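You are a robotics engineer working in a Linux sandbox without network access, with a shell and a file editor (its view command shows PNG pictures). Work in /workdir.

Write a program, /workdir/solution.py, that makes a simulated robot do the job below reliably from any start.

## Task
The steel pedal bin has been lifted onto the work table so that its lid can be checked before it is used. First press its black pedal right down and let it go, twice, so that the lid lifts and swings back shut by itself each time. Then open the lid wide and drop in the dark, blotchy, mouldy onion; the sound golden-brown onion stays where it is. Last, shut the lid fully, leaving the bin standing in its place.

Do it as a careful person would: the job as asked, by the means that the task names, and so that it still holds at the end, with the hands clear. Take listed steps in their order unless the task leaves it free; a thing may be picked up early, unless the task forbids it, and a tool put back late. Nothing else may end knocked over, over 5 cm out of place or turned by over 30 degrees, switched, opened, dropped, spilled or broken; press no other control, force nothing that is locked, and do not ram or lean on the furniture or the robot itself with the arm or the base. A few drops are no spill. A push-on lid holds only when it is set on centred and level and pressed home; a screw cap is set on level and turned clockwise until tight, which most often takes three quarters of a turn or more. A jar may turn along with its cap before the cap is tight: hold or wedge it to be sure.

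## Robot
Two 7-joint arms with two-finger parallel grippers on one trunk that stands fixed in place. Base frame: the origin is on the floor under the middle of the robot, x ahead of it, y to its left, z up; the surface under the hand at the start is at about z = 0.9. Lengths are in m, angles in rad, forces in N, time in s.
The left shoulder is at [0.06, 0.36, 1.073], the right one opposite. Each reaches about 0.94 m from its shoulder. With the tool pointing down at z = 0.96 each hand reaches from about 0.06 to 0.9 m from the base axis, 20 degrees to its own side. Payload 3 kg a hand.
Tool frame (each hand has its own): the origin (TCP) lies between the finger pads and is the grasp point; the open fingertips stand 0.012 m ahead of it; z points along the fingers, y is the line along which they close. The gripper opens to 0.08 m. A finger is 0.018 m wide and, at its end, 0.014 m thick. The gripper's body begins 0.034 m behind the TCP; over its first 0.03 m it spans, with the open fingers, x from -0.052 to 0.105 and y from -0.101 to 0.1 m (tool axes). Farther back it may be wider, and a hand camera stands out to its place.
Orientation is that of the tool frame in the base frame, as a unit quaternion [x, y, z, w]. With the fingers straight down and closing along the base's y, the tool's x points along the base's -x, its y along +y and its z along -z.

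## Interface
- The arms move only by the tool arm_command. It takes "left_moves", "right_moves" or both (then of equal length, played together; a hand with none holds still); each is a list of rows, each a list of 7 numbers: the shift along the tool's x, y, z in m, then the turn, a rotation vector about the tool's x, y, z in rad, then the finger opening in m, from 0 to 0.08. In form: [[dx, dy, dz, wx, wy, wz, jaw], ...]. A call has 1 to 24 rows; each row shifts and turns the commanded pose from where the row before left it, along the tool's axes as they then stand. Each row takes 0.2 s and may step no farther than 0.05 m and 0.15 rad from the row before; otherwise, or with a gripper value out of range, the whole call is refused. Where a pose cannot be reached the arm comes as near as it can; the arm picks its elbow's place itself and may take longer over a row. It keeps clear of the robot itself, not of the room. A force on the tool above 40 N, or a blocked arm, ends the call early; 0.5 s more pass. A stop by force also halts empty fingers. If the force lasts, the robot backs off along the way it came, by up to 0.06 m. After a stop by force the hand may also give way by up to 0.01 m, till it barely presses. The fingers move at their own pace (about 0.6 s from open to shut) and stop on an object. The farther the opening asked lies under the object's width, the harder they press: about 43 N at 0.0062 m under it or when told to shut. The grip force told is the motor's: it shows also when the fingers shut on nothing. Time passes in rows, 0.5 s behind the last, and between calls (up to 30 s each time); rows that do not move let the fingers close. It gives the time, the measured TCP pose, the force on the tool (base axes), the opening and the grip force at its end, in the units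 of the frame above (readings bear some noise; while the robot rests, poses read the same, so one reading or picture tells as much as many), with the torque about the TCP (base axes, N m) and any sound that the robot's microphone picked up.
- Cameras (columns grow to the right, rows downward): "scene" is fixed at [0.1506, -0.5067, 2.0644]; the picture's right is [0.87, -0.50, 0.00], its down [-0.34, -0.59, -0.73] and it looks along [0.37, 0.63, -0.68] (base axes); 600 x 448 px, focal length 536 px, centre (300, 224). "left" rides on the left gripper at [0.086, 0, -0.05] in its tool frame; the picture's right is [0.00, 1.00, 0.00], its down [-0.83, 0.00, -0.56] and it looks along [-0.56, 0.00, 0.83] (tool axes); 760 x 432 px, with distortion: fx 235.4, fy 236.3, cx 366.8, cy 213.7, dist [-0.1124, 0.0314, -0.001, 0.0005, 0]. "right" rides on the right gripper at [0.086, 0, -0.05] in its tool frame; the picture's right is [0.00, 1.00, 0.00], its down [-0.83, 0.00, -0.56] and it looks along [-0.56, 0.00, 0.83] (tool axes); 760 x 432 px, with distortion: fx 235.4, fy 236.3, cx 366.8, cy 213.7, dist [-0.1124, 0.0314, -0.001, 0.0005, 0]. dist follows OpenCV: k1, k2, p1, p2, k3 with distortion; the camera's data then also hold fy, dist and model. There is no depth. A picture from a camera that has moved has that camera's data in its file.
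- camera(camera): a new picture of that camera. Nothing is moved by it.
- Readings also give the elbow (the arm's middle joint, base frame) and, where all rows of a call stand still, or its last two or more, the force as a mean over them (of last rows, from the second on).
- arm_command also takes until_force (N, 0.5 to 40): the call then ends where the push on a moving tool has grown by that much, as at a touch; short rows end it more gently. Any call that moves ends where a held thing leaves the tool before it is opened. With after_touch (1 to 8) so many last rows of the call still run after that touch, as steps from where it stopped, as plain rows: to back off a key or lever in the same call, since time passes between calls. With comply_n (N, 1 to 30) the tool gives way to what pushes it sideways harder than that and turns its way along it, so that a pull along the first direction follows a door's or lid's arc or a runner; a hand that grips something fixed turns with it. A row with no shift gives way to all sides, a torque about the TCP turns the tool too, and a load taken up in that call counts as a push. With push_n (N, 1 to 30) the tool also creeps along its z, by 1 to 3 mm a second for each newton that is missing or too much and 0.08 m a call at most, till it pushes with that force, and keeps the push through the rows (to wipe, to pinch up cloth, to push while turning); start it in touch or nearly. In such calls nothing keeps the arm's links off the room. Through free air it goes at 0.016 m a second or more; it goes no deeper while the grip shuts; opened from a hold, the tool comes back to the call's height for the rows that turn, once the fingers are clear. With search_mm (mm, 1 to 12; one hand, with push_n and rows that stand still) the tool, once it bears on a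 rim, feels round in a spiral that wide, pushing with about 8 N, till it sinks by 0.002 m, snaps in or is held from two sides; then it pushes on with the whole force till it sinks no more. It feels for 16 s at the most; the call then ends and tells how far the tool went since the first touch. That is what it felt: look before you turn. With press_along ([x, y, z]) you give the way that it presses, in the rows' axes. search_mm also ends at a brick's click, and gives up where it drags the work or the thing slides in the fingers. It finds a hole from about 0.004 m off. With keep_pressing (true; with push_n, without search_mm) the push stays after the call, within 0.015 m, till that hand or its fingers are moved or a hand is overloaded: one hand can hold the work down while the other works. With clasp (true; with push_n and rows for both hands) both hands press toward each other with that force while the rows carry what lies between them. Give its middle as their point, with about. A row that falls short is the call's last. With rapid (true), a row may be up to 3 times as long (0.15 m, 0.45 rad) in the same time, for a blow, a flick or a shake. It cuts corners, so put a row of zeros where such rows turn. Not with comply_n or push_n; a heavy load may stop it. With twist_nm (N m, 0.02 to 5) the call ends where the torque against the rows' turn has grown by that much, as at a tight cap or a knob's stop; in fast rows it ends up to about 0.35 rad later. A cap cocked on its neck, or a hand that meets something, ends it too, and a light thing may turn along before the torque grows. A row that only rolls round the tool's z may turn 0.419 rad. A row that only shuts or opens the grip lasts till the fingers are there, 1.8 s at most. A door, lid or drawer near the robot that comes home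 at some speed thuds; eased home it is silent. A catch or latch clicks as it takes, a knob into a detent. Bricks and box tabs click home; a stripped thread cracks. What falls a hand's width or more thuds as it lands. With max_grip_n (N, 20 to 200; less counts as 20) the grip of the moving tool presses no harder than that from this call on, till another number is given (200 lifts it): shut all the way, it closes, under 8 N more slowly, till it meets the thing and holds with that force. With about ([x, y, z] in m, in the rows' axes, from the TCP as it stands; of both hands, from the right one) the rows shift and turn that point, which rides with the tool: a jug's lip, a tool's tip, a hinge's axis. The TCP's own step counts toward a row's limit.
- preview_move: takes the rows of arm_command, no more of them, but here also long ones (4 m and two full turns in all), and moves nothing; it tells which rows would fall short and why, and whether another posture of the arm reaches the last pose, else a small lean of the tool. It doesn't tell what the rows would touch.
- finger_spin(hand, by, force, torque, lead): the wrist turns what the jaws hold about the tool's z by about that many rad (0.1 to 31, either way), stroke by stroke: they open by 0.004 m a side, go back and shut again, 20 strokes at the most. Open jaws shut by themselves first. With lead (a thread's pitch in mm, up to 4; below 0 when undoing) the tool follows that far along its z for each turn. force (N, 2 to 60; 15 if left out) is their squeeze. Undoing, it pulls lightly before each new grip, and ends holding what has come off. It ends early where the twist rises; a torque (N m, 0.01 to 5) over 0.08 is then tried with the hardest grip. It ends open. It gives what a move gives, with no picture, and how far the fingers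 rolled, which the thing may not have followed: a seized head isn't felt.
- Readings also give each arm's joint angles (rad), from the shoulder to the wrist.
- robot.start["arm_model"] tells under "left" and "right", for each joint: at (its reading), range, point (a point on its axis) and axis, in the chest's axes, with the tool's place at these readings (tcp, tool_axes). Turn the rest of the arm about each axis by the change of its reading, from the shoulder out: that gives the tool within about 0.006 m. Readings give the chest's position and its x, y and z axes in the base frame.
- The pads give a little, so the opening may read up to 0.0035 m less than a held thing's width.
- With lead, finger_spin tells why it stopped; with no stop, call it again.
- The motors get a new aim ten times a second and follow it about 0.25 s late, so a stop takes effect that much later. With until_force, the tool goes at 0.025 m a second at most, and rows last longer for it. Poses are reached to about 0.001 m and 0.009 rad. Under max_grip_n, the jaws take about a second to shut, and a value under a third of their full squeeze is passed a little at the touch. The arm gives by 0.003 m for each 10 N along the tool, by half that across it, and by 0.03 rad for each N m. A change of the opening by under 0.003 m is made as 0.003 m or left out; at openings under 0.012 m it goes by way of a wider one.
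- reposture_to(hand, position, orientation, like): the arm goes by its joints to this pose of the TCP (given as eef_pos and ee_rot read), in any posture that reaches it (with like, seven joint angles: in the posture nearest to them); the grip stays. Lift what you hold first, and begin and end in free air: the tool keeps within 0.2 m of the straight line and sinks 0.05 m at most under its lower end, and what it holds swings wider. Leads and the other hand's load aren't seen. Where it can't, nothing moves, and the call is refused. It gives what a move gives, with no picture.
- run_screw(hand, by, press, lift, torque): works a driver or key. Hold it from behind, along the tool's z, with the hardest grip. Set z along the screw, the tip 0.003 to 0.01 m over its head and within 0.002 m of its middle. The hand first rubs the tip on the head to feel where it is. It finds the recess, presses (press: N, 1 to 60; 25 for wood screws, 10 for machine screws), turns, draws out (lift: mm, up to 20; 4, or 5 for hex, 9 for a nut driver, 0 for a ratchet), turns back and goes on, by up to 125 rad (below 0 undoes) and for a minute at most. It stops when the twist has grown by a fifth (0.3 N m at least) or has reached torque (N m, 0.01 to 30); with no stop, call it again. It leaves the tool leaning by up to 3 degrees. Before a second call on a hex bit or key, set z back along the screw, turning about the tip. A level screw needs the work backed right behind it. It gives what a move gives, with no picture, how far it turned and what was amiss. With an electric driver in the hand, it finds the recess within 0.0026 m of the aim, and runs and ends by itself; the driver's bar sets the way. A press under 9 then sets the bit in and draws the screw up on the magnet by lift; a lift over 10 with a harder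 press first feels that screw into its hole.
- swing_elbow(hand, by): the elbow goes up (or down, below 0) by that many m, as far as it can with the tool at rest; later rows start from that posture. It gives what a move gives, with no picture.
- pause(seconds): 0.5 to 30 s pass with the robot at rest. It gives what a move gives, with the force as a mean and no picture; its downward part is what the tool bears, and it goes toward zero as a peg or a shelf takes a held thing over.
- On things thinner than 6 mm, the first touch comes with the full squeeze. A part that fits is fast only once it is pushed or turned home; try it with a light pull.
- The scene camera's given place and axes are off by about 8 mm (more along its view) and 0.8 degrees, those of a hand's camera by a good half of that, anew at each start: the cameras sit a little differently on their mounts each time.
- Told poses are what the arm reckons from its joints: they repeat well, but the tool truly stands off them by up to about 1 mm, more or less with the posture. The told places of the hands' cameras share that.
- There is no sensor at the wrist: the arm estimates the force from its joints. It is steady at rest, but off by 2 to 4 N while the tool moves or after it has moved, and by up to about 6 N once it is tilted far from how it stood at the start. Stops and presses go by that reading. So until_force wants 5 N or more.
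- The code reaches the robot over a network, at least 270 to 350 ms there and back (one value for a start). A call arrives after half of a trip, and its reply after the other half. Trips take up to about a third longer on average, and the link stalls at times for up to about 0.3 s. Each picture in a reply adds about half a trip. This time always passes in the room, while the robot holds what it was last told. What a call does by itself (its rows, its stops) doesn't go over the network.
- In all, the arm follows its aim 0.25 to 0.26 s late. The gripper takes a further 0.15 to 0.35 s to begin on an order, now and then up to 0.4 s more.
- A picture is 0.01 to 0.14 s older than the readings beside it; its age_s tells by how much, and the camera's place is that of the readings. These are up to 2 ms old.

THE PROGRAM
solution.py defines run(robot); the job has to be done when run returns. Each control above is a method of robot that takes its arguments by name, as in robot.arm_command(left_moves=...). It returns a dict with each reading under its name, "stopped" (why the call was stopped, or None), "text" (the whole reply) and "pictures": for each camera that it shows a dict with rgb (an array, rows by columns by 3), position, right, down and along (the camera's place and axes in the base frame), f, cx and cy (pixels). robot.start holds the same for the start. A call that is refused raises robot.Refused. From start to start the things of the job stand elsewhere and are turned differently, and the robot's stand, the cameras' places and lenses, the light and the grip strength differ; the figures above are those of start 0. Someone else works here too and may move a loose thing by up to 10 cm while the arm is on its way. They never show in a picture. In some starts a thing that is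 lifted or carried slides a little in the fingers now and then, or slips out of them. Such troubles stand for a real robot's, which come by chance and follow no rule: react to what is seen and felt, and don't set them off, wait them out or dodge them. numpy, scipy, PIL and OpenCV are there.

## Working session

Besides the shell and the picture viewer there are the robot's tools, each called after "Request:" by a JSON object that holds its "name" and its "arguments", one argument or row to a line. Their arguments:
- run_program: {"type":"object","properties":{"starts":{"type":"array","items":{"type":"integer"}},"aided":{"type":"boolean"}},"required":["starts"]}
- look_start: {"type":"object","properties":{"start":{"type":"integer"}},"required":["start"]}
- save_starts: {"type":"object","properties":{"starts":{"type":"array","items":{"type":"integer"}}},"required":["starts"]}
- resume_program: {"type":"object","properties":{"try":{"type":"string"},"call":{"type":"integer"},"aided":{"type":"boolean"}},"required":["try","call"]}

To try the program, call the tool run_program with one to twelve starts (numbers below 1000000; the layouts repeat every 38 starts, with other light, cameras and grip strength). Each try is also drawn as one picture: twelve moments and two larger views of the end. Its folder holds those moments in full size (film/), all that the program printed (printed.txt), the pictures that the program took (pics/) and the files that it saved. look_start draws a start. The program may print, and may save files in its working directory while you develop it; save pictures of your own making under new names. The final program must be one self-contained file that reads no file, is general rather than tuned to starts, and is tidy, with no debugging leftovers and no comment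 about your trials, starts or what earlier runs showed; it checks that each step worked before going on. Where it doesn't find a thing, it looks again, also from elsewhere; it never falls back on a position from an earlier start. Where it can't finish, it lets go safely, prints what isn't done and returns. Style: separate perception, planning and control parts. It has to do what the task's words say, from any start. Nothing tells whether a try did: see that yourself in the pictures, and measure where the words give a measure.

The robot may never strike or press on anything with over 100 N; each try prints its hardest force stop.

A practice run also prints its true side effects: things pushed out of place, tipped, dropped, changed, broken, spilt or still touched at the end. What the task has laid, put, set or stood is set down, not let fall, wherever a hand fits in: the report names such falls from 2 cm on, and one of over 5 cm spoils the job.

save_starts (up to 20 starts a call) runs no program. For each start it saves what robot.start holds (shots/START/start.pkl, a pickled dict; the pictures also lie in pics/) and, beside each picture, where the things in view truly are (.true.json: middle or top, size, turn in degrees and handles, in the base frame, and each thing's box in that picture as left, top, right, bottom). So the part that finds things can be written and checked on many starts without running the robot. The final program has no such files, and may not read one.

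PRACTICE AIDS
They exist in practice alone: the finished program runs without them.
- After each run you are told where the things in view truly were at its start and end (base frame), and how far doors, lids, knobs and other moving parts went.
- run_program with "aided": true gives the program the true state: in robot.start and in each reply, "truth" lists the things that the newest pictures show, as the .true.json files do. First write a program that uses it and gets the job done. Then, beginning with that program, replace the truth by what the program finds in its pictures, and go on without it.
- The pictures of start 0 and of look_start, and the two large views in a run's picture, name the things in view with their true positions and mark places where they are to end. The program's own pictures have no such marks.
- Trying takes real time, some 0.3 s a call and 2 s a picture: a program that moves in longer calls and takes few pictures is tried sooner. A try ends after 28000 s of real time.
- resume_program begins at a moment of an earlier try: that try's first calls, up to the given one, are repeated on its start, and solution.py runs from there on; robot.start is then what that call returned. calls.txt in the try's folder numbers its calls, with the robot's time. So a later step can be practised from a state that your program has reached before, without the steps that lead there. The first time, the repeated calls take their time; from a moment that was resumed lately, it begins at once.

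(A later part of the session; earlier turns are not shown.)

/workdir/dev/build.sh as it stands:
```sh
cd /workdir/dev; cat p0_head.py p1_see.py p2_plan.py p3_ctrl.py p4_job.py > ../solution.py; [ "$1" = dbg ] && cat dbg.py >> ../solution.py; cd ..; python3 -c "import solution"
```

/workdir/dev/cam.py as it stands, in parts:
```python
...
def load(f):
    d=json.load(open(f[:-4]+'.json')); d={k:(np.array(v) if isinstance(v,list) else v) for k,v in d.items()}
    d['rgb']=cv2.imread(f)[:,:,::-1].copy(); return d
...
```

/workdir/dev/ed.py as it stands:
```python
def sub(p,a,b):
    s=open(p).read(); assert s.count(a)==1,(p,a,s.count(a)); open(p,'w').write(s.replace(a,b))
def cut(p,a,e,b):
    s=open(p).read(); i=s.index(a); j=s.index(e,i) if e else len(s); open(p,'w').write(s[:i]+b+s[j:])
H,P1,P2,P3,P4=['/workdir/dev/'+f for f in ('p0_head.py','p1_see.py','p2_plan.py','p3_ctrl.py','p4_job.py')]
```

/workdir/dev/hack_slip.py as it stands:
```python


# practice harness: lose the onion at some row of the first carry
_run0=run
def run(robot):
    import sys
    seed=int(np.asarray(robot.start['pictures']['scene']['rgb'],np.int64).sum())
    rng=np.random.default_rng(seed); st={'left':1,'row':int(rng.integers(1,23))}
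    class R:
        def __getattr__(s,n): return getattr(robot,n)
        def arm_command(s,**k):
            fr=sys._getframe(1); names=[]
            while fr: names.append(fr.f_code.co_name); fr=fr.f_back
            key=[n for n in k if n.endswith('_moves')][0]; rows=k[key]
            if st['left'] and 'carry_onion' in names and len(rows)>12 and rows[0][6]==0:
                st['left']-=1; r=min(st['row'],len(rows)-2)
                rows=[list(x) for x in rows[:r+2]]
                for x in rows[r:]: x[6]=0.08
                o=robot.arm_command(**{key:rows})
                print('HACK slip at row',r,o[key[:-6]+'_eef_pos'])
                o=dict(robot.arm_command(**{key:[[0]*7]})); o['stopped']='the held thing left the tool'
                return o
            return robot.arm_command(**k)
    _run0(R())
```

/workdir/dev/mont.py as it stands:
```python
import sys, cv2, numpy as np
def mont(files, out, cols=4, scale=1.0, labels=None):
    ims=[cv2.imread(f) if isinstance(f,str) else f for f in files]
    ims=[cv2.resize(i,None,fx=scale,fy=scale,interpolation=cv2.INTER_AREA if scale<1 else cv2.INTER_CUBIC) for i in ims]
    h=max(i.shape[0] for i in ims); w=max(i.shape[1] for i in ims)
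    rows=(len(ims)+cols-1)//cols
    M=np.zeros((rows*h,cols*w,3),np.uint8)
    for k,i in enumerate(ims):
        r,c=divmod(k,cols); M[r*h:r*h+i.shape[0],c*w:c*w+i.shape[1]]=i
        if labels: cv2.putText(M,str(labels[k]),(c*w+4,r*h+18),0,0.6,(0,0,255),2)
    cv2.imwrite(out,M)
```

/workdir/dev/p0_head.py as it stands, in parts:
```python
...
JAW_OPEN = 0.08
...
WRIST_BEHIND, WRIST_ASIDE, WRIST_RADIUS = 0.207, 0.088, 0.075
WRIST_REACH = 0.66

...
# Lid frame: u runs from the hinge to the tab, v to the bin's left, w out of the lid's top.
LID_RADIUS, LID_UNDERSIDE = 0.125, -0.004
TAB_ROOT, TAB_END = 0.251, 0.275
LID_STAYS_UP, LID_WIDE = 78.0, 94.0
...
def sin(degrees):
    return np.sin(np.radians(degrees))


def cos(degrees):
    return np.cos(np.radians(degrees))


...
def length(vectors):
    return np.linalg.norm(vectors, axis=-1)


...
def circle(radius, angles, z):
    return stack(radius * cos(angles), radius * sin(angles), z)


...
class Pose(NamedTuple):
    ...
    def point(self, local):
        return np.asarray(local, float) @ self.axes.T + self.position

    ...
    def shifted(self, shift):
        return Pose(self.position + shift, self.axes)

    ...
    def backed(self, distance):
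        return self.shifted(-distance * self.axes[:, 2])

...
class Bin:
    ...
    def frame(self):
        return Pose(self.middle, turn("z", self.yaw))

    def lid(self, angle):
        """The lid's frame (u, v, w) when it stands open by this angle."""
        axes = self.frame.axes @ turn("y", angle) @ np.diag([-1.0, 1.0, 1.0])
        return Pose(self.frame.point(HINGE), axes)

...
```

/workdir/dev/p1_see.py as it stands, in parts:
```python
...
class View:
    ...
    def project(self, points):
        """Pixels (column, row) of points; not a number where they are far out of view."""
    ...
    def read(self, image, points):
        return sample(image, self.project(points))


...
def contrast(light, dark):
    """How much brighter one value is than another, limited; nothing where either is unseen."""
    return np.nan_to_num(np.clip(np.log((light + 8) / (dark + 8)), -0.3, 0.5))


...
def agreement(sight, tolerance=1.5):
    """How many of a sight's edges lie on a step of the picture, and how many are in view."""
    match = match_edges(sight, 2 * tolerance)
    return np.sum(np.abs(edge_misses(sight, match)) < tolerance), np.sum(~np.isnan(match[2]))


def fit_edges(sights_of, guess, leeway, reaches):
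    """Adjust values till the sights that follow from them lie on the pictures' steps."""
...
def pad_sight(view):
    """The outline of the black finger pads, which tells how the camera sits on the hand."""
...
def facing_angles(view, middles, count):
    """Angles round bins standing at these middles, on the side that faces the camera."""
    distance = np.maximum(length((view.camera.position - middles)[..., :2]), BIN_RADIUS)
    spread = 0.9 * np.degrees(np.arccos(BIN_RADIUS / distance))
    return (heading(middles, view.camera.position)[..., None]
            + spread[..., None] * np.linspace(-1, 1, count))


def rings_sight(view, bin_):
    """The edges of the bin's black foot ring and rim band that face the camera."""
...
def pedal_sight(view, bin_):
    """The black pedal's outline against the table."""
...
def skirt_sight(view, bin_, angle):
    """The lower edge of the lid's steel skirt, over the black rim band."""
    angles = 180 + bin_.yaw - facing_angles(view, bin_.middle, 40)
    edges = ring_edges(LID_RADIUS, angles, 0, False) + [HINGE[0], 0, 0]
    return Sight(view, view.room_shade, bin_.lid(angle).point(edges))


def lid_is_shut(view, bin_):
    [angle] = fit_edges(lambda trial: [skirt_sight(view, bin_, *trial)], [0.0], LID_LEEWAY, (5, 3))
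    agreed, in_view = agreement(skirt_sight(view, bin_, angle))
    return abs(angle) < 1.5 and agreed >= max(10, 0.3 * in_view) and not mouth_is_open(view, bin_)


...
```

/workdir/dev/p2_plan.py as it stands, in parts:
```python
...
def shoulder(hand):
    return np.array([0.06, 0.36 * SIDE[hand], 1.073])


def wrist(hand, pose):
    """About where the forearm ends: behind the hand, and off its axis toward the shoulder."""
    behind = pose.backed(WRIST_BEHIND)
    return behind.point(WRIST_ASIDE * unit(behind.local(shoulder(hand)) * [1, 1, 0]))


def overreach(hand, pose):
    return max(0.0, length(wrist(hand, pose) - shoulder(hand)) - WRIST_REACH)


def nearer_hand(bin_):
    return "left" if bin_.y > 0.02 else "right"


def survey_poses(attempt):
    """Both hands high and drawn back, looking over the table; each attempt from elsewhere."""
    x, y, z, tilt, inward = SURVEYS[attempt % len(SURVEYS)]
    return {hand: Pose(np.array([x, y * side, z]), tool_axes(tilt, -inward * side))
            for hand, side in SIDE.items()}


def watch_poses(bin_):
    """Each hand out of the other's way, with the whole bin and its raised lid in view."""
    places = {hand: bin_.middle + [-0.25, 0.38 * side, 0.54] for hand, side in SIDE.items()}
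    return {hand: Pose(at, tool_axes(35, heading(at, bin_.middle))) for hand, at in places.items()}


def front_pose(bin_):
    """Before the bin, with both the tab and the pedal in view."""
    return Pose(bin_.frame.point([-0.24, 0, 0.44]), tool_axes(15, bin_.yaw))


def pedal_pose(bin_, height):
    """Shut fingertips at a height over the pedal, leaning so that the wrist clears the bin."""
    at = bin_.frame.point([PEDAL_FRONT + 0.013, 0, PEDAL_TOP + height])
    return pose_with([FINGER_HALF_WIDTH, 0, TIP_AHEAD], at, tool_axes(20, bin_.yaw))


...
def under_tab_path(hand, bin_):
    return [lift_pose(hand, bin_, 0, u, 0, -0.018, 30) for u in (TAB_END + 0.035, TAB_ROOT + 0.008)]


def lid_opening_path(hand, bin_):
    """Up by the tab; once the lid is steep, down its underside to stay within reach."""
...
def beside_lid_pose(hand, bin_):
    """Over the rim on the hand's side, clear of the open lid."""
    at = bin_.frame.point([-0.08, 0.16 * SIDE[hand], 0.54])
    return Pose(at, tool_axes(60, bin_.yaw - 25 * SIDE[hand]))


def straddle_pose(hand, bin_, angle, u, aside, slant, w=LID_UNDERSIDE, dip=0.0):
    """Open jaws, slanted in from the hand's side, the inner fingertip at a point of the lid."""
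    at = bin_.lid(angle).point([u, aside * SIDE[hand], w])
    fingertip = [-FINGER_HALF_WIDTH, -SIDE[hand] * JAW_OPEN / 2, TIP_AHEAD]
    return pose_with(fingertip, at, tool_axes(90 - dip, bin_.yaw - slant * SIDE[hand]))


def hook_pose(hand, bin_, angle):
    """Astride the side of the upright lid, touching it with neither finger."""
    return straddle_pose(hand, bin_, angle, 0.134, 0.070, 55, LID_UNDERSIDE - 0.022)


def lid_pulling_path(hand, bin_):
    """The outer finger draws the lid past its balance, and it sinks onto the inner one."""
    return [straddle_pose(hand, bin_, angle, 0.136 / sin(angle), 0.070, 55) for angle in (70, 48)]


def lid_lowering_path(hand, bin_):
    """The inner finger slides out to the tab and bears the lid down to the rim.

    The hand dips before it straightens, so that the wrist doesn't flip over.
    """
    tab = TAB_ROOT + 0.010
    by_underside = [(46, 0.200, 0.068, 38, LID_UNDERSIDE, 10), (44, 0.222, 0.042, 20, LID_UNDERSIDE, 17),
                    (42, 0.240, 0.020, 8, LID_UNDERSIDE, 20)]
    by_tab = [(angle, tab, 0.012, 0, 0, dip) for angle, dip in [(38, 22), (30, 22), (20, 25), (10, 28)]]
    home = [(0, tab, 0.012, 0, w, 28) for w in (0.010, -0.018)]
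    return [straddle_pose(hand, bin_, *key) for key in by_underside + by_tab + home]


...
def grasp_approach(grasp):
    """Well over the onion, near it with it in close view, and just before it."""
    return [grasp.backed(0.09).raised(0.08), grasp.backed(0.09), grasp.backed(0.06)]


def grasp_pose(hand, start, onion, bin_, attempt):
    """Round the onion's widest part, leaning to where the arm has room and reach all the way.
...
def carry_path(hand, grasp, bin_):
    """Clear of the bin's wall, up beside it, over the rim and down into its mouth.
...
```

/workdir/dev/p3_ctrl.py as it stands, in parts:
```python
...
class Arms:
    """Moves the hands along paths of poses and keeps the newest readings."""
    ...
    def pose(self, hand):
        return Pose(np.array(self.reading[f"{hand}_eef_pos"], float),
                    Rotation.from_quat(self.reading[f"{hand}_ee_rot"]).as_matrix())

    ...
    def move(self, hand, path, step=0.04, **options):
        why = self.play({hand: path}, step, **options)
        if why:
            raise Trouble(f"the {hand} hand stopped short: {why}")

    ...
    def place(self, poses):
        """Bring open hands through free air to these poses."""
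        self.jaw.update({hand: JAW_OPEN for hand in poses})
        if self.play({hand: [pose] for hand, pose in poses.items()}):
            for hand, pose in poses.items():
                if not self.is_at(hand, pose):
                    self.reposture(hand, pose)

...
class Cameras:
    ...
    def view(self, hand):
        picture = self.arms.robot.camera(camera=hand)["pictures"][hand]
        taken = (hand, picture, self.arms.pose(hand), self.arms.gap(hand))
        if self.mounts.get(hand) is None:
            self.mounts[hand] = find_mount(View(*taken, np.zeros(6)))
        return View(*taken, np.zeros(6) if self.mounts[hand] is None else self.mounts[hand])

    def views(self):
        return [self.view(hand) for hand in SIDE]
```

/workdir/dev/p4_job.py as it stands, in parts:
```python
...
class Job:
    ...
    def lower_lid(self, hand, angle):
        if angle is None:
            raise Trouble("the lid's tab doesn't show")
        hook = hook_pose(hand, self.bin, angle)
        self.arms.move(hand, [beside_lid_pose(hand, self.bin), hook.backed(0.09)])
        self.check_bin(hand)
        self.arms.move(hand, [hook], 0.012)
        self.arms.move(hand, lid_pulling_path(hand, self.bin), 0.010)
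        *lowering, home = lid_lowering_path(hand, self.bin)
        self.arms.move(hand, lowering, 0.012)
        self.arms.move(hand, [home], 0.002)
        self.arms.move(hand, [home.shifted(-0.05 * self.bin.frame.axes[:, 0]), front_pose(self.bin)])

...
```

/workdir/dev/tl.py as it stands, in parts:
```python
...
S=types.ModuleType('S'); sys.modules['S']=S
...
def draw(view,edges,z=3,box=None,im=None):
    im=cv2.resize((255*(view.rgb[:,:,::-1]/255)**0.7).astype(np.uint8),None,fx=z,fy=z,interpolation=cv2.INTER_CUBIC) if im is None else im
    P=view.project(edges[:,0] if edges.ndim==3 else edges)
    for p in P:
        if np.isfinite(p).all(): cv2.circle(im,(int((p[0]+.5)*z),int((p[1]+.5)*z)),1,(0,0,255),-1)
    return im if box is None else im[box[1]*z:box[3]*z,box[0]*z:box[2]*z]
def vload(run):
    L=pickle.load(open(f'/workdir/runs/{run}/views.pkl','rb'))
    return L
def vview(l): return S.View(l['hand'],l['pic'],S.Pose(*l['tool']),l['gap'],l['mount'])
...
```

View /workdir/runs/018_start199/film.png

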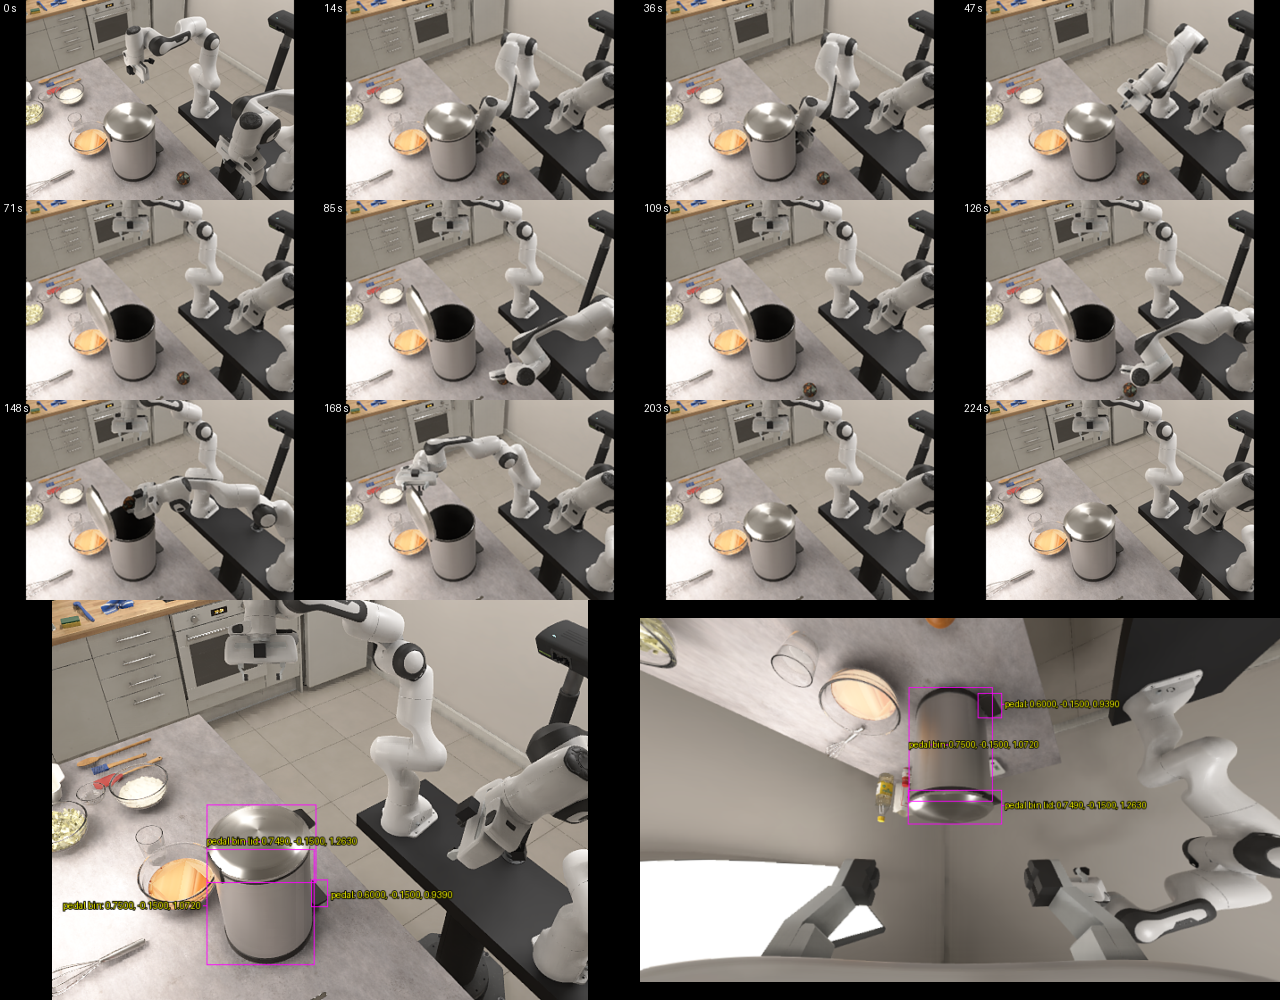

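```bash
cd /workdir/dev; cat > t14.py <<'EOF'
from tl import *
import re,os
out=[]
for d in sorted(glob.glob('/workdir/runs/01[23678]_*')):
    if not os.path.exists(d+'/views.pkl'): continue
    run=d.split('/')[-1]; L=vload(run); txt=open(d+'/dbg.txt').read()
    bins=[]; t=0
    for line in txt.splitlines():
        m=re.match(r'(\d+) ',line)
        if m: t=int(m.group(1))
        m=re.search(r'find_bin \[([^\]]*)\]',line)
        if m: bins.append((t,S.Bin(*np.array(m.group(1).split(),float))))
    for i,l in enumerate(L):
        if l['tag'] not in('work_pedal','shut_lid'): continue
        b=[b for t,b in bins if t<=l['time']+0.6][-1]; v=vview(l)
        [angle]=S.fit_edges(lambda trial:[S.skirt_sight(v,b,*trial)],[0.0],S.LID_LEEWAY,(5,3))
        ag,n=S.agreement(S.skirt_sight(v,b,angle))
        angles = S.facing_angles(v, b.middle, 11)
        mouth = np.vstack([S.circle(radius, angles, S.RIM_HEIGHT) for radius in (0.0, 0.03, 0.06)])
        wall = S.circle(S.WALL_RADIUS, angles, S.BAND_HEIGHT - 0.04)
        light, dark = [v.read(v.room_shade, points + b.middle) for points in (wall, mouth)]
        ratio=np.nanmedian(dark)/np.median(np.nan_to_num(light))
        out.append((run,i,l['tag'],l['hand'],angle,ag,n,ratio,b))
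pickle.dump([o[:-1]+(S.astuple(o[-1]),) for o in out],open('shut.pkl','wb'))
A=np.array([o[4:8] for o in out],float); op=A[:,3]<0.42
print('open ratio',np.percentile(A[op,3],[0,50,95,100]),op.sum()); print('shut ratio',np.percentile(A[~op,3],[0,5,50,100]),(~op).sum())
print('angle',np.percentile(A[~op,0],[0,2,50,98,100])); print('agree',np.percentile(A[~op,1],[0,2,10,50]),np.percentile(A[~op,2],[0,50]))
for o in out:
    if o[7]>0.42 and (abs(o[4])>0.9 or o[5]<17): print(o[:4],np.round(o[4:8],2))
EOF
python3 t14.py
```

```text
open ratio [0.1912 0.231  0.2522 0.2607] 80
shut ratio [0.5988 0.6257 1.0228 1.1067] 163
angle [-0.3754 -0.3047 -0.0458  1.5382  1.651 ]
agree [15. 16. 18. 20.] [40. 40.]
('013_start52', 26, 'shut_lid', 'right') [ 1.22 18.   40.    0.62]
('013_start57', 26, 'shut_lid', 'right') [ 1.45 19.   40.    0.66]
('016_start114', 6, 'work_pedal', 'right') [ 1.2 17.  40.   0.6]
('016_start114', 8, 'work_pedal', 'right') [ 1.22 16.   40.    0.63]
('016_start117', 33, 'shut_lid', 'right') [ 1.58 25.   40.    0.62]
('016_start118', 45, 'shut_lid', 'right') [ 1.46 22.   40.    0.64]
('016_start121', 33, 'shut_lid', 'right') [ 1.47 24.   40.    0.63]
('017_start114', 33, 'shut_lid', 'right') [ 1.27 17.   40.    0.61]
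('017_start156', 33, 'shut_lid', 'right') [ 1.18 16.   40.    0.63]
('018_start190', 6, 'work_pedal', 'right') [ 1.4  15.   40.    0.63]
('018_start190', 8, 'work_pedal', 'right') [ 1.39 16.   40.    0.62]
('018_start190', 32, 'shut_lid', 'right') [ 1.16 16.   40.    0.63]
('018_start191', 32, 'shut_lid', 'right') [ 1.65 18.   40.    0.64]
('018_start192', 32, 'shut_lid', 'right') [ 1.26 20.   40.    0.64]
('018_start199', 32, 'shut_lid', 'right') [ 1.54 21.   40.    0.64]
('018_start199', 33, 'shut_lid', 'right') [ 1.52 22.   40.    0.63]
('018_start199', 40, 'shut_lid', 'right') [ 1.64 22.   40.    0.63]
```

```bash
cd /workdir/dev; cat > t15.py <<'EOF'
from tl import *
out=pickle.load(open('shut.pkl','rb'))
pick=[('018_start199',32),('018_start190',6),('018_start199',31),('013_start55',26)]
ims=[]
for run,i in pick:
    o=[o for o in out if o[:2]==(run,i)][0]; print(o[:8]); b=S.Bin(*o[8]); v=vview(vload(run)[i])
    c=v.project(b.middle+[0,0,0.35]).astype(int); box=(c[0]-90,max(0,c[1]-45),c[0]+90,c[1]+35)
    ims.append(draw(v,S.skirt_sight(v,b,0).edges[::3],4,box))
mont(ims,'c.png',2)
EOF
python3 t15.py
```

```text
('018_start199', 32, 'shut_lid', 'right', np.float64(1.5440114680214614), np.int64(21), np.int64(40), np.float32(0.6445972))
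('018_start190', 6, 'work_pedal', 'right', np.float64(1.4044275290329558), np.int64(15), np.int64(40), np.float32(0.6344096))
('018_start199', 31, 'shut_lid', 'left', np.float64(-0.25937310980896944), np.int64(20), np.int64(40), np.float32(1.0587764))
('013_start55', 26, 'shut_lid', 'right', np.float64(-0.2424712632954074), np.int64(19), np.int64(40), np.float32(0.6317348))
```

View /workdir/dev/c.png

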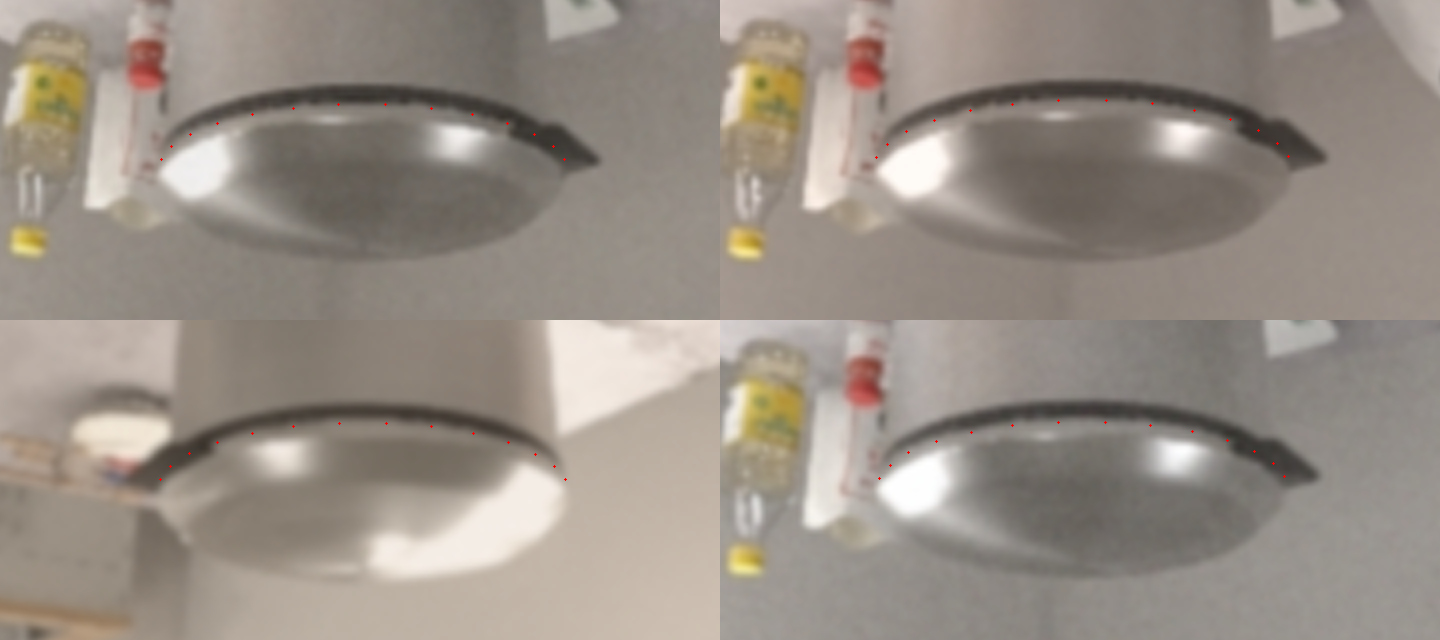

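```bash
cd /workdir/dev; python3 - <<'EOF'
from ed import *
sub(P1,'''    """The lower edge of the lid's steel skirt, over the black rim band."""
    angles = 180 + bin_.yaw - facing_angles(view, bin_.middle, 40)
''','''    """The lower edge of the lid's steel skirt, over the black rim band and beside the tab."""
    angles = 180 + bin_.yaw - facing_angles(view, bin_.middle, 40)
    angles = angles[cos(angles) < cos(TAB_HALF_ANGLE)]
''')
sub(H,'TAB_ROOT, TAB_END = 0.251, 0.275','TAB_ROOT, TAB_END, TAB_HALF_ANGLE = 0.251, 0.275, 30.0')
EOF
cat > t16.py <<'EOF'
from tl import *
out=[o for o in pickle.load(open('shut.pkl','rb')) if o[7]>0.42]
V=[]; cache={}
for o in out:
    if o[0] not in cache: cache={o[0]:vload(o[0])}
    V.append((vview(cache[o[0]][o[1]]),S.Bin(*o[8])))
for reaches in [(5,3),(4,2),(3,2)]:
  for off in (0,3,5):
    A=[]
    for v,b in V:
        [angle]=S.fit_edges(lambda trial:[S.skirt_sight(v,b,trial[0]-off)],[0.0],S.LID_LEEWAY,reaches)
        A.append([angle,*S.agreement(S.skirt_sight(v,b,angle-off))])
    A=np.array(A); ok=(abs(A[:,0])<2)&(A[:,1]>=np.maximum(8,0.3*A[:,2]))
    print(reaches,off,'angle',np.percentile(A[:,0],[0,2,50,98,100]).round(2),'agree',np.percentile(A[:,1],[0,2,10,50]),np.percentile(A[:,2],[0,50]),'ok',ok.mean().round(2))
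EOF
python3 t16.py
```

```text
(5, 3) 0 angle [-0.68 -0.62 -0.27  0.21  0.36] agree [14.   15.24 16.   17.  ] [26. 27.] ok 1.0
(5, 3) 3 angle [2.31 2.34 2.71 3.18 3.36] agree [15.   15.24 16.   17.  ] [26. 27.] ok 0.0
(5, 3) 5 angle [4.27 4.35 4.66 5.17 5.34] agree [15. 16. 16. 17.] [26. 27.] ok 0.0
(4, 2) 0 angle [-0.69 -0.63 -0.3   0.19  0.31] agree [15. 16. 16. 17.] [26. 27.] ok 1.0
(4, 2) 3 angle [2.26 2.33 2.64 3.1  3.25] agree [15. 16. 16. 17.] [26. 27.] ok 0.0
(4, 2) 5 angle [4.1  4.24 4.57 5.08 5.37] agree [15. 16. 16. 18.] [26. 27.] ok 0.0
(3, 2) 0 angle [-0.68 -0.63 -0.3   0.17  0.31] agree [15. 16. 16. 17.] [26. 27.] ok 1.0
(3, 2) 3 angle [2.21 2.28 2.57 3.03 3.24] agree [15. 16. 16. 18.] [26. 27.] ok 0.0
(3, 2) 5 angle [4.02 4.21 4.52 5.04 5.34] agree [15. 16. 16. 18.] [26. 27.] ok 0.0
```

```bash
cd /workdir/dev; python3 - <<'EOF'
from ed import *
sub(P1,'agreed >= max(10, 0.3 * in_view)','agreed >= max(8, 0.3 * in_view)')
EOF
cat > t17.py <<'EOF'
from tl import *
import re,os
tab={}; ped={}; ring={}; pad=[]
def tablike(view,bin_):
    u = (S.TAB_ROOT + S.TAB_END) / 2; TAB_END=S.TAB_END; TAB_ROOT=S.TAB_ROOT
    inside = [[u, v, 0] for v in (-0.02, -0.02, -0.02, 0, 0, 0.02, 0.02, 0.02)]
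    outside = [[u, -0.055, 0], [u, -0.02, -0.025], [TAB_END + 0.012, -0.02, 0],[TAB_END + 0.012, 0, 0], [TAB_ROOT - 0.02, 0, 0],[TAB_END + 0.012, 0.02, 0], [u, 0.02, 0.03], [u, 0.055, 0]]
    angles = np.arange(30, 98, 0.5)
    light, dark = [view.read(view.room_shade, [bin_.lid(angle).point(points) for angle in angles]) for points in (outside, inside)]
    lk=S.contrast(light, dark).mean(axis=1); b=np.argmax(lk)
    return lk[b],angles[b],lk[abs(angles-angles[b])>8].max()
for d in sorted(glob.glob('/workdir/runs/01[23678]_*')):
    if not os.path.exists(d+'/views.pkl'): continue
    run=d.split('/')[-1]; L=vload(run); txt=open(d+'/dbg.txt').read()
    bins=[]; t=0
    for line in txt.splitlines():
        m=re.match(r'(\d+) ',line)
        if m: t=int(m.group(1))
        m=re.search(r'find_bin \[([^\]]*)\]',line)
        if m: bins.append((t,S.Bin(*np.array(m.group(1).split(),float))))
    for i,l in enumerate(L):
        b=[b for t,b in bins if t<=l['time']+0.6][-1]; v=vview(l)
        if l['tag']=='open_lid': tab.setdefault(l['hand'],[]).append(tablike(v,b))
        if l['tag']=='face_bin' or (l['tag'] in('survey','search_onion') and abs(l['tool'][0][0]-0.28)<0.01):
            k=(l['tag'],'front' if abs(l['tool'][0][1]-b.y)<0.05 else 'side')
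            ped.setdefault(k,[]).append(S.agreement(S.pedal_sight(v,b))[0]); a=S.agreement(S.rings_sight(v,b)); ring.setdefault(k,[]).append([a[0],a[0]/max(1,a[1])])
        if l['tag']=='check_bin':
            a=S.agreement(S.rings_sight(v,b)); ring.setdefault('check',[]).append([a[0],a[0]/max(1,a[1])])
        if i<2: pad.append(S.agreement(S.pad_sight(v))[0]/52)
for k,v in tab.items(): print('tab',k,len(v),np.percentile(v,[0,50,100],axis=0).T)
for k,v in ped.items(): print('pedal',k,len(v),np.percentile(v,[0,5,50]))
for k,v in ring.items(): print('ring',k,np.percentile(v,[0,5,50],axis=0).T)
print('pad',np.percentile(pad,[0,5,50]))
EOF
python3 t17.py
```

```text
tab left 36 [[ 0.4834  0.4869  0.4911]
 [94.5    95.5    97.5   ]
 [ 0.0944  0.1319  0.1718]]
tab right 4 [[ 0.4347  0.4392  0.444 ]
 [93.     94.25   95.5   ]
 [ 0.0175  0.0283  0.0333]]
pedal ('survey', 'side') 256 [ 8.   19.75 26.5 ]
pedal ('face_bin', 'side') 119 [20. 25. 27.]
pedal ('face_bin', 'front') 119 [16. 27. 28.]
pedal ('search_onion', 'side') 48 [21.  23.  26.5]
ring ('survey', 'side') [[25.     60.75   75.    ]
 [ 0.2778  0.675   0.8444]]
ring ('face_bin', 'side') [[50.     76.     80.    ]
 [ 0.5556  0.8444  0.8889]]
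ring ('face_bin', 'front') [[59.     67.     72.    ]
 [ 0.6556  0.7773  0.8111]]
ring check [[73.     77.     80.    ]
 [ 0.8111  0.8556  0.8889]]
ring ('search_onion', 'side') [[63.     66.4    75.5   ]
 [ 0.8111  0.8217  0.8444]]
pad [0.8462 0.9788 1.    ]
```

```bash
cd /workdir; cat dev/p0_head.py dev/p1_see.py dev/p2_plan.py dev/p3_ctrl.py > solution.py
cat >> solution.py <<'EOF'
def run(robot):
    import re
    arms=Arms(robot); arms.place(survey_poses(0))
    def pv(name,hand,path):
        rows=arms.rows(hand,[arms.pose(hand)]+path)
        try: r=robot.preview_move(**{hand+'_moves':rows}); t=r['text']
        except robot.Refused as e: t='REFUSED '+str(e)
        print('  ',name,hand,len(rows),t.replace('\n',' | ')[:330])
    for x,y in [(0.75,-0.1),(0.75,0.0),(0.75,0.05),(0.7,0.0),(0.8,-0.15),(0.8,-0.05),(0.5,-0.1),(0.5,0.0),(0.65,-0.25),(0.65,0.15)]:
        b=Bin(x,y,0.9,0); h=nearer_hand(b); print(b)
        above = pedal_pose(b, 0.14).shifted(-0.06 * b.frame.axes[:, 0])
        pv('pedal',h,[front_pose(b),above,pedal_pose(b,0.02),pedal_pose(b,-0.04)])
        op=lid_opening_path(h,b)
        pv('open',h,[front_pose(b),*under_tab_path(h,b),*op,op[-1].backed(0.06),beside_lid_pose(h,b)])
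        hk=hook_pose(h,b,94)
        pv('shut',h,[front_pose(b),beside_lid_pose(h,b),hk.backed(0.09),hk,*lid_pulling_path(h,b),*lid_lowering_path(h,b)])
        w=watch_poses(b)['left']; g=grasp_pose('left',w,b.middle+[-0.15,0.25,0.03],b,0)
        pv('onion','left',[w,*grasp_approach(g),g,*carry_path('left',g,b)])
EOF
```

```text
(no output)
```

Request:
{"name": "run_program", "arguments": {
  "starts": [9],
  "aided": true
}}

```text
start 9: the program ran to its end; ended at 17 s after 41 calls; force stops 0; side effects: none; picture: runs/019_start9/film.png
truly, at the start (base frame, m): pedal middle [0.6, -0.15, 0.939], turned to -0.0 degrees (shut 0.0, open 6.0); pedal bin lid middle [0.749, -0.15, 1.263], turned to -0.0 degrees (shut 0.0, open 94.0); mouldy onion middle [0.6, 0.1, 0.939], turned -90.0 degrees; pedal bin middle [0.75, -0.15, 1.072], turned -90.0 degrees; onion middle [0.58, -0.45, 0.939], turned -90.0 degrees; kitchen scale tare button middle [0.744, 0.225, 0.919], slid to -0.0 (shut 0.0, open 0.002)
truly, at the end (base frame, m): pedal middle [0.6, -0.15, 0.939], turned to -0.0 degrees (shut 0.0, open 6.0); pedal bin lid middle [0.749, -0.15, 1.263], turned to -0.0 degrees (shut 0.0, open 94.0); mouldy onion middle [0.6, 0.1, 0.939], turned -90.0 degrees; pedal bin middle [0.75, -0.15, 1.072], turned -90.0 degrees
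truly, parts that move: pedal turns from 0 (shut) to 6 (open) degrees: -0 at the start, -0 to -0 on the way, -0 at the end; pedal bin lid turns from 0 (shut) to 94 (open) degrees: -0 at the start, -0 to -0 on the way, -0 at the end; kitchen scale tare button slides from 0 (shut) to 2 (open) mm: -0 at the start, -0 to -0 on the way, -0 at the end
x=0.75, y=-0.1, z=0.9, yaw=0)
   pedal right 4 every row is in reach
   open right 17 every row is in reach
   shut right 15 every row is in reach
   onion left 9 every row is in reach
Bin(x=0.75, y=0.0, z=0.9, yaw=0)
   pedal right 4 every row is in reach
   open right 17 right hand would fall short: row 15 (row 15: the arm is stretched; short by 0.008 m and 0.0 rad; another posture of the arm reaches the last pose)
   shut right 15 every row is in reach
   onion left 9 every row is in reach
Bin(x=0.75, y=0.05, z=0.9, yaw=0)
   pedal left 4 every row is in reach
   open left 17 every row is in reach
   shut left 15 every row is in reach
   onion left 9 every row is in reach
Bin(x=0.7, y=0.0, z=0.9, yaw=0)
   pedal right 4 every row is in reach
   open right 17 every row is in reach
   shut right 15 every row is in reach
   onion left 9 every row is in reach
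Bin(x=0.8, y=-0.15, z=0.9, yaw=0)
   pedal right 4 every row is in reach
   open right 17 right hand would fall short: row 15 (row 15: the arm is stretched; short by 0.009 m and 0.0 rad; another posture of the arm reaches the last pose)
   shut right 15 right hand would fall short: row 4 (row 4: the arm is stretched; short by 0.042 m and 0.0 rad; another posture of the arm reaches the last pose)
   onion left 9 every row is in reach
Bin(x=0.8, y=-0.05, z=0.9, yaw=0)
   pedal right 4 every row is in reach
   open right 17 right hand would fall short: row 15, 16 (row 15: the arm is stretched; short by 0.036 m and 0.0 rad; another posture of the arm reaches the last pose)
   shut right 15 right hand would fall short: row 4 (row 4: the arm is stretched; short by 0.042 m and 0.0 rad; another posture of the arm reaches the last pose)
   onion left 9 every row is in reach
Bin(x=0.5, y=-0.1, z=0.9, yaw=0)
   pedal right 4 every row is in reach
   open right 17 every row is in reach
   shut right 15 every row is in reach
   onion left 9 every row is in reach
Bin(x=0.5, y=0.0, z=0.9, yaw=0)
   pedal right 4 every row is in reach
   open right 17 every row is in reach
   shut right 15 every row is in reach
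   onion left 9 every row is in reach
Bin(x=0.65, y=-0.25, z=0.9, yaw=0)
   pedal right 4 every row is in reach
   open right 17 every row is in reach
   shut right 15 every row is in reach
   onion left 9 every row is in reach
Bin(x=0.65, y=0.15, z=0.9, yaw=0)
   pedal left 4 every row is in reach
   open left 17 every row is in reach
   shut left 15 every row is in reach
   onion left 9 every row is in reach
```

```bash
cd /workdir/dev; python3 - <<'EOF'
from ed import *
sub(H,'WRIST_REACH = 0.66','EASY_REACH, FULL_REACH = 0.66, 0.70')
sub(H,'LID_RADIUS, LID_UNDERSIDE = 0.125, -0.004','LID_RADIUS, LID_UNDERSIDE, LID_EDGE_TOP = 0.125, -0.004, 0.018')
cut(P2,'def overreach','\n\ndef nearer_hand','''def overreach(hand, pose, reach=EASY_REACH):
    return max(0.0, length(wrist(hand, pose) - shoulder(hand)) - reach)
''')
cut(P2,'def hook_pose','def lid_lowering_path','''def lid_pulling_path(hand, bin_, angle):
    """Astride the side of the upright lid, touching it with neither finger; then the outer
    finger draws it past its balance, and it sinks onto the inner one.

    The hand comes from as far aside as the arm reaches.
    """
    for slant in (55, 50, 45, 40):
        aside = LID_RADIUS - 0.009 - JAW_OPEN * cos(slant)
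        clear = (LID_UNDERSIDE + LID_EDGE_TOP - JAW_OPEN * sin(slant)) / 2
        hook = straddle_pose(hand, bin_, angle, 0.134, aside, slant, clear)
        if not overreach(hand, hook, FULL_REACH):
            break
    return [hook] + [straddle_pose(hand, bin_, lower, 0.136 / sin(lower), aside, slant)
                     for lower in (70, 48)]


''')
sub(P4,'hook = hook_pose(hand, self.bin, angle)','hook, *pulling = lid_pulling_path(hand, self.bin, angle)')
sub(P4,'self.arms.move(hand, lid_pulling_path(hand, self.bin), 0.010)','self.arms.move(hand, pulling, 0.010)')
EOF
python3 - <<'EOF'
from tl import *
for x,y in [(.6,-.1),(.65,0),(0.75,-0.1),(0.75,-0.15),(0.75,0.0),(0.8,-0.15),(0.8,-0.05)]:
    b=S.Bin(x,y,.9,0); out=[]
    for slant in (55,50,45,40):
        aside = 0.116 - .08 * S.cos(slant); clear=(0.014-0.08*S.sin(slant))/2
        out.append(S.overreach('right',S.straddle_pose('right',b,94,0.134,aside,slant,clear),0))
    print(x,y,np.round(out,3),aside,clear)
EOF
```

```text
0.6 -0.1 [0.558 0.549 0.542 0.537] 0.05471644455048176 -0.01871150438746157
0.65 0 [0.616 0.61  0.606 0.604] 0.05471644455048176 -0.01871150438746157
0.75 -0.1 [0.694 0.685 0.678 0.672] 0.05471644455048176 -0.01871150438746157
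0.75 -0.15 [0.693 0.683 0.674 0.668] 0.05471644455048176 -0.01871150438746157
0.75 0.0 [0.706 0.699 0.695 0.692] 0.05471644455048176 -0.01871150438746157
0.8 -0.15 [0.74  0.729 0.721 0.714] 0.05471644455048176 -0.01871150438746157
0.8 -0.05 [0.744 0.736 0.731 0.727] 0.05471644455048176 -0.01871150438746157
```

```bash
cd /workdir; sh dev/build.sh dbg; cat dev/hack_slip.py >> solution.py; sed -i "s/int(rng.integers(1,23))/int(rng.integers(14,24))/" solution.py; echo "FULL_REACH=0.0" >> solution.py; python3 -c "import solution"
```

```text
(no output)
```

Request:
{"name": "run_program", "arguments": {
  "starts": [152,229,230,231,235,237],
  "aided": true
}}

```text
start 152: the program ran to its end; ended at 159 s after 81 calls; force stops 0; side effects: none; picture: runs/020_start152/film.png
truly, at the start (base frame, m): pedal middle [0.45, 0.05, 0.939], turned to -0.0 degrees (shut 0.0, open 6.0); pedal bin lid middle [0.599, 0.05, 1.263], turned to -0.0 degrees (shut 0.0, open 94.0); mouldy onion middle [0.45, 0.3, 0.939], turned -90.0 degrees; pedal bin middle [0.6, 0.05, 1.072], turned -90.0 degrees; kitchen scale tare button middle [0.594, 0.425, 0.919], slid to -0.0 (shut 0.0, open 0.002); drinking glass middle [0.764, -0.378, 0.954], turned -90.0 degrees; onion middle [0.43, -0.25, 0.939], turned -90.0 degrees; kitchen scale middle [0.68, 0.48, 0.909], turned -90.0 degrees; tablespoon middle [0.69, 0.31, 0.909], turned -2.0 degrees; large glass mixing bowl middle [0.75, -0.2, 0.952], turned -90.0 degrees
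truly, at the end (base frame, m): pedal middle [0.451, 0.049, 0.939], turned to -0.0 degrees (shut 0.0, open 6.0); pedal bin lid middle [0.6, 0.05, 1.263], turned to -0.0 degrees (shut 0.0, open 94.0); pedal bin middle [0.601, 0.05, 1.072], turned -90.0 degrees
truly, parts that move: pedal turns from 0 (shut) to 6 (open) degrees: -0 at the start, -0 to 6.4 on the way, -0 at the end; pedal bin lid turns from 0 (shut) to 94 (open) degrees: -0 at the start, -0 to 94 on the way, -0 at the end; kitchen scale tare button slides from 0 (shut) to 2 (open) mm: -0 at the start, -0 to -0 on the way, -0 at the end
HACK slip at row 22 [0.5802, 0.0493, 1.3233]
Trouble trying to drop in the mouldy onion: the left hand stopped short: the held thing left the tool
The onion left the fingers over the bin's mouth, and it isn't on the table.
Done: the pedal was pressed twice, the mouldy onion is in the bin, the lid is shut.

start 229: the program ran to its end; ended at 222 s after 117 calls; force stops 0; side effects: mouldy onion on the floor; picture: runs/020_start229/film.png
truly, at the start (base frame, m): pedal middle [0.6, -0.1, 0.939], turned to -0.0 degrees (shut 0.0, open 6.0); pedal bin lid middle [0.749, -0.1, 1.263], turned to -0.0 degrees (shut 0.0, open 94.0); mouldy onion middle [0.6, 0.15, 0.939], turned -90.0 degrees; pedal bin middle [0.75, -0.1, 1.072], turned -90.0 degrees; onion middle [0.58, -0.4, 0.939], turned -90.0 degrees; kitchen scale tare button middle [0.744, 0.275, 0.919], slid to -0.0 (shut 0.0, open 0.002)
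truly, at the end (base frame, m): pedal middle [0.6, -0.1, 0.939], turned to -0.0 degrees (shut 0.0, open 6.0); pedal bin lid middle [0.892, -0.1, 1.375], turned to 91.2 degrees (shut 0.0, open 94.0); mouldy onion middle [0.037, 0.281, 0.027], turned 28.0 degrees; pedal bin middle [0.75, -0.1, 1.072], turned -90.0 degrees
truly, parts that move: pedal turns from 0 (shut) to 6 (open) degrees: -0 at the start, -0 to 6.3 on the way, -0 at the end; pedal bin lid turns from 0 (shut) to 94 (open) degrees: -0 at the start, -0 to 91.2 on the way, 91.2 at the end; kitchen scale tare button slides from 0 (shut) to 2 (open) mm: -0 at the start, -0 to -0 on the way, -0 at the end
HACK slip at row 17 [0.6176, 0.1483, 1.3272]
Trouble trying to drop in the mouldy onion: the left hand stopped short: the held thing left the tool
Trouble trying to drop in the mouldy onion: the mouldy onion doesn't show
Trouble trying to drop in the mouldy onion: the mouldy onion doesn't show
Trouble trying to drop in the mouldy onion: the mouldy onion doesn't show
Trouble trying to drop in the mouldy onion: the mouldy onion doesn't show
Not done: drop in the mouldy onion; shut the lid

start 230: the program ran to its end; ended at 186 s after 91 calls; force stops 0; side effects: none; picture: runs/020_start230/film.png
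truly, at the start (base frame, m): pedal middle [0.5, -0.05, 0.939], turned to -0.0 degrees (shut 0.0, open 6.0); pedal bin lid middle [0.649, -0.05, 1.263], turned to -0.0 degrees (shut 0.0, open 94.0); mouldy onion middle [0.5, 0.2, 0.939], turned -90.0 degrees; pedal bin middle [0.65, -0.05, 1.072], turned -90.0 degrees; onion middle [0.48, -0.35, 0.939], turned -90.0 degrees; kitchen scale tare button middle [0.644, 0.325, 0.919], slid to -0.0 (shut 0.0, open 0.002); kitchen scale middle [0.73, 0.38, 0.909], turned -90.0 degrees; large glass mixing bowl middle [0.8, -0.3, 0.952], turned -90.0 degrees
truly, at the end (base frame, m): pedal middle [0.5, -0.05, 0.939], turned to -0.0 degrees (shut 0.0, open 6.0); pedal bin lid middle [0.649, -0.05, 1.263], turned to -0.0 degrees (shut 0.0, open 94.0); pedal bin middle [0.65, -0.05, 1.072], turned -90.0 degrees
truly, parts that move: pedal turns from 0 (shut) to 6 (open) degrees: -0 at the start, -0 to 6.4 on the way, -0 at the end; pedal bin lid turns from 0 (shut) to 94 (open) degrees: -0 at the start, -0 to 91.3 on the way, -0 at the end; kitchen scale tare button slides from 0 (shut) to 2 (open) mm: -0 at the start, -0 to -0 on the way, -0 at the end
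HACK slip at row 18 [0.5487, 0.1272, 1.3214]
Trouble trying to drop in the mouldy onion: the left hand stopped short: the held thing left the tool
Done: the pedal was pressed twice, the mouldy onion is in the bin, the lid is shut.

start 231: the program ran to its end; ended at 159 s after 81 calls; force stops 0; side effects: none; picture: runs/020_start231/film.png
truly, at the start (base frame, m): pedal middle [0.4, -0.15, 0.939], turned to -0.0 degrees (shut 0.0, open 6.0); pedal bin lid middle [0.549, -0.15, 1.263], turned to -0.0 degrees (shut 0.0, open 94.0); mouldy onion middle [0.4, 0.1, 0.939], turned -90.0 degrees; pedal bin middle [0.55, -0.15, 1.072], turned -90.0 degrees; large glass mixing bowl middle [0.7, -0.4, 0.952], turned -90.0 degrees; kitchen scale middle [0.63, 0.28, 0.909], turned -90.0 degrees; kitchen scale tare button middle [0.544, 0.225, 0.919], slid to -0.0 (shut 0.0, open 0.002); onion middle [0.38, -0.45, 0.939], turned -90.0 degrees; drinking glass middle [0.714, -0.578, 0.954], turned -90.0 degrees
truly, at the end (base frame, m): pedal middle [0.4, -0.15, 0.939], turned to -0.0 degrees (shut 0.0, open 6.0); pedal bin lid middle [0.549, -0.15, 1.263], turned to -0.0 degrees (shut 0.0, open 94.0); pedal bin middle [0.55, -0.15, 1.072], turned -90.0 degrees
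truly, parts that move: pedal turns from 0 (shut) to 6 (open) degrees: -0 at the start, -0 to 6.4 on the way, -0 at the end; pedal bin lid turns from 0 (shut) to 94 (open) degrees: -0 at the start, -0 to 91.3 on the way, -0 at the end; kitchen scale tare button slides from 0 (shut) to 2 (open) mm: -0 at the start, -0 to -0 on the way, -0 at the end
HACK slip at row 22 [0.5302, -0.1528, 1.3213]
Trouble trying to drop in the mouldy onion: the left hand stopped short: the held thing left the tool
The onion left the fingers over the bin's mouth, and it isn't on the table.
Done: the pedal was pressed twice, the mouldy onion is in the bin, the lid is shut.

start 235: the program ran to its end; ended at 176 s after 89 calls; force stops 0; side effects: none; picture: runs/020_start235/film.png
truly, at the start (base frame, m): pedal middle [0.45, -0.1, 0.939], turned to -0.0 degrees (shut 0.0, open 6.0); pedal bin lid middle [0.599, -0.1, 1.263], turned to -0.0 degrees (shut 0.0, open 94.0); mouldy onion middle [0.45, 0.15, 0.939], turned -90.0 degrees; pedal bin middle [0.6, -0.1, 1.072], turned -90.0 degrees; kitchen scale tare button middle [0.594, 0.275, 0.919], slid to -0.0 (shut 0.0, open 0.002); large glass mixing bowl middle [0.75, -0.35, 0.952], turned -90.0 degrees; onion middle [0.43, -0.4, 0.939], turned -90.0 degrees; kitchen scale middle [0.68, 0.33, 0.909], turned -90.0 degrees; drinking glass middle [0.764, -0.528, 0.954], turned -90.0 degrees
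truly, at the end (base frame, m): pedal middle [0.45, -0.1, 0.939], turned to -0.0 degrees (shut 0.0, open 6.0); pedal bin lid middle [0.599, -0.1, 1.263], turned to -0.0 degrees (shut 0.0, open 94.0); pedal bin middle [0.6, -0.1, 1.072], turned -90.0 degrees
truly, parts that move: pedal turns from 0 (shut) to 6 (open) degrees: -0 at the start, -0 to 6.4 on the way, -0 at the end; pedal bin lid turns from 0 (shut) to 94 (open) degrees: -0 at the start, -0 to 91.3 on the way, -0 at the end; kitchen scale tare button slides from 0 (shut) to 2 (open) mm: -0 at the start, -0 to -0 on the way, -0 at the end
HACK slip at row 16 [0.4874, 0.1135, 1.3212]
Trouble trying to drop in the mouldy onion: the left hand stopped short: the held thing left the tool
Done: the pedal was pressed twice, the mouldy onion is in the bin, the lid is shut.

start 237: the program ran to its end; ended at 183 s after 89 calls; force stops 0; side effects: none; picture: runs/020_start237/film.png
truly, at the start (base frame, m): pedal middle [0.6, -0.15, 0.939], turned to -0.0 degrees (shut 0.0, open 6.0); pedal bin lid middle [0.749, -0.15, 1.263], turned to -0.0 degrees (shut 0.0, open 94.0); mouldy onion middle [0.6, 0.1, 0.939], turned -90.0 degrees; pedal bin middle [0.75, -0.15, 1.072], turned -90.0 degrees; onion middle [0.58, -0.45, 0.939], turned -90.0 degrees; kitchen scale tare button middle [0.744, 0.225, 0.919], slid to -0.0 (shut 0.0, open 0.002)
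truly, at the end (base frame, m): pedal middle [0.6, -0.15, 0.939], turned to -0.0 degrees (shut 0.0, open 6.0); pedal bin lid middle [0.749, -0.15, 1.263], turned to -0.0 degrees (shut 0.0, open 94.0); pedal bin middle [0.75, -0.15, 1.072], turned -90.0 degrees
truly, parts that move: pedal turns from 0 (shut) to 6 (open) degrees: -0 at the start, -0 to 6.3 on the way, -0 at the end; pedal bin lid turns from 0 (shut) to 94 (open) degrees: -0 at the start, -0 to 94 on the way, -0 at the end; kitchen scale tare button slides from 0 (shut) to 2 (open) mm: -0 at the start, -0 to -0 on the way, -0 at the end
HACK slip at row 14 [0.6183, 0.0988, 1.2874]
Trouble trying to drop in the mouldy onion: the left hand stopped short: the held thing left the tool
Done: the pedal was pressed twice, the mouldy onion is in the bin, the lid is shut.
```

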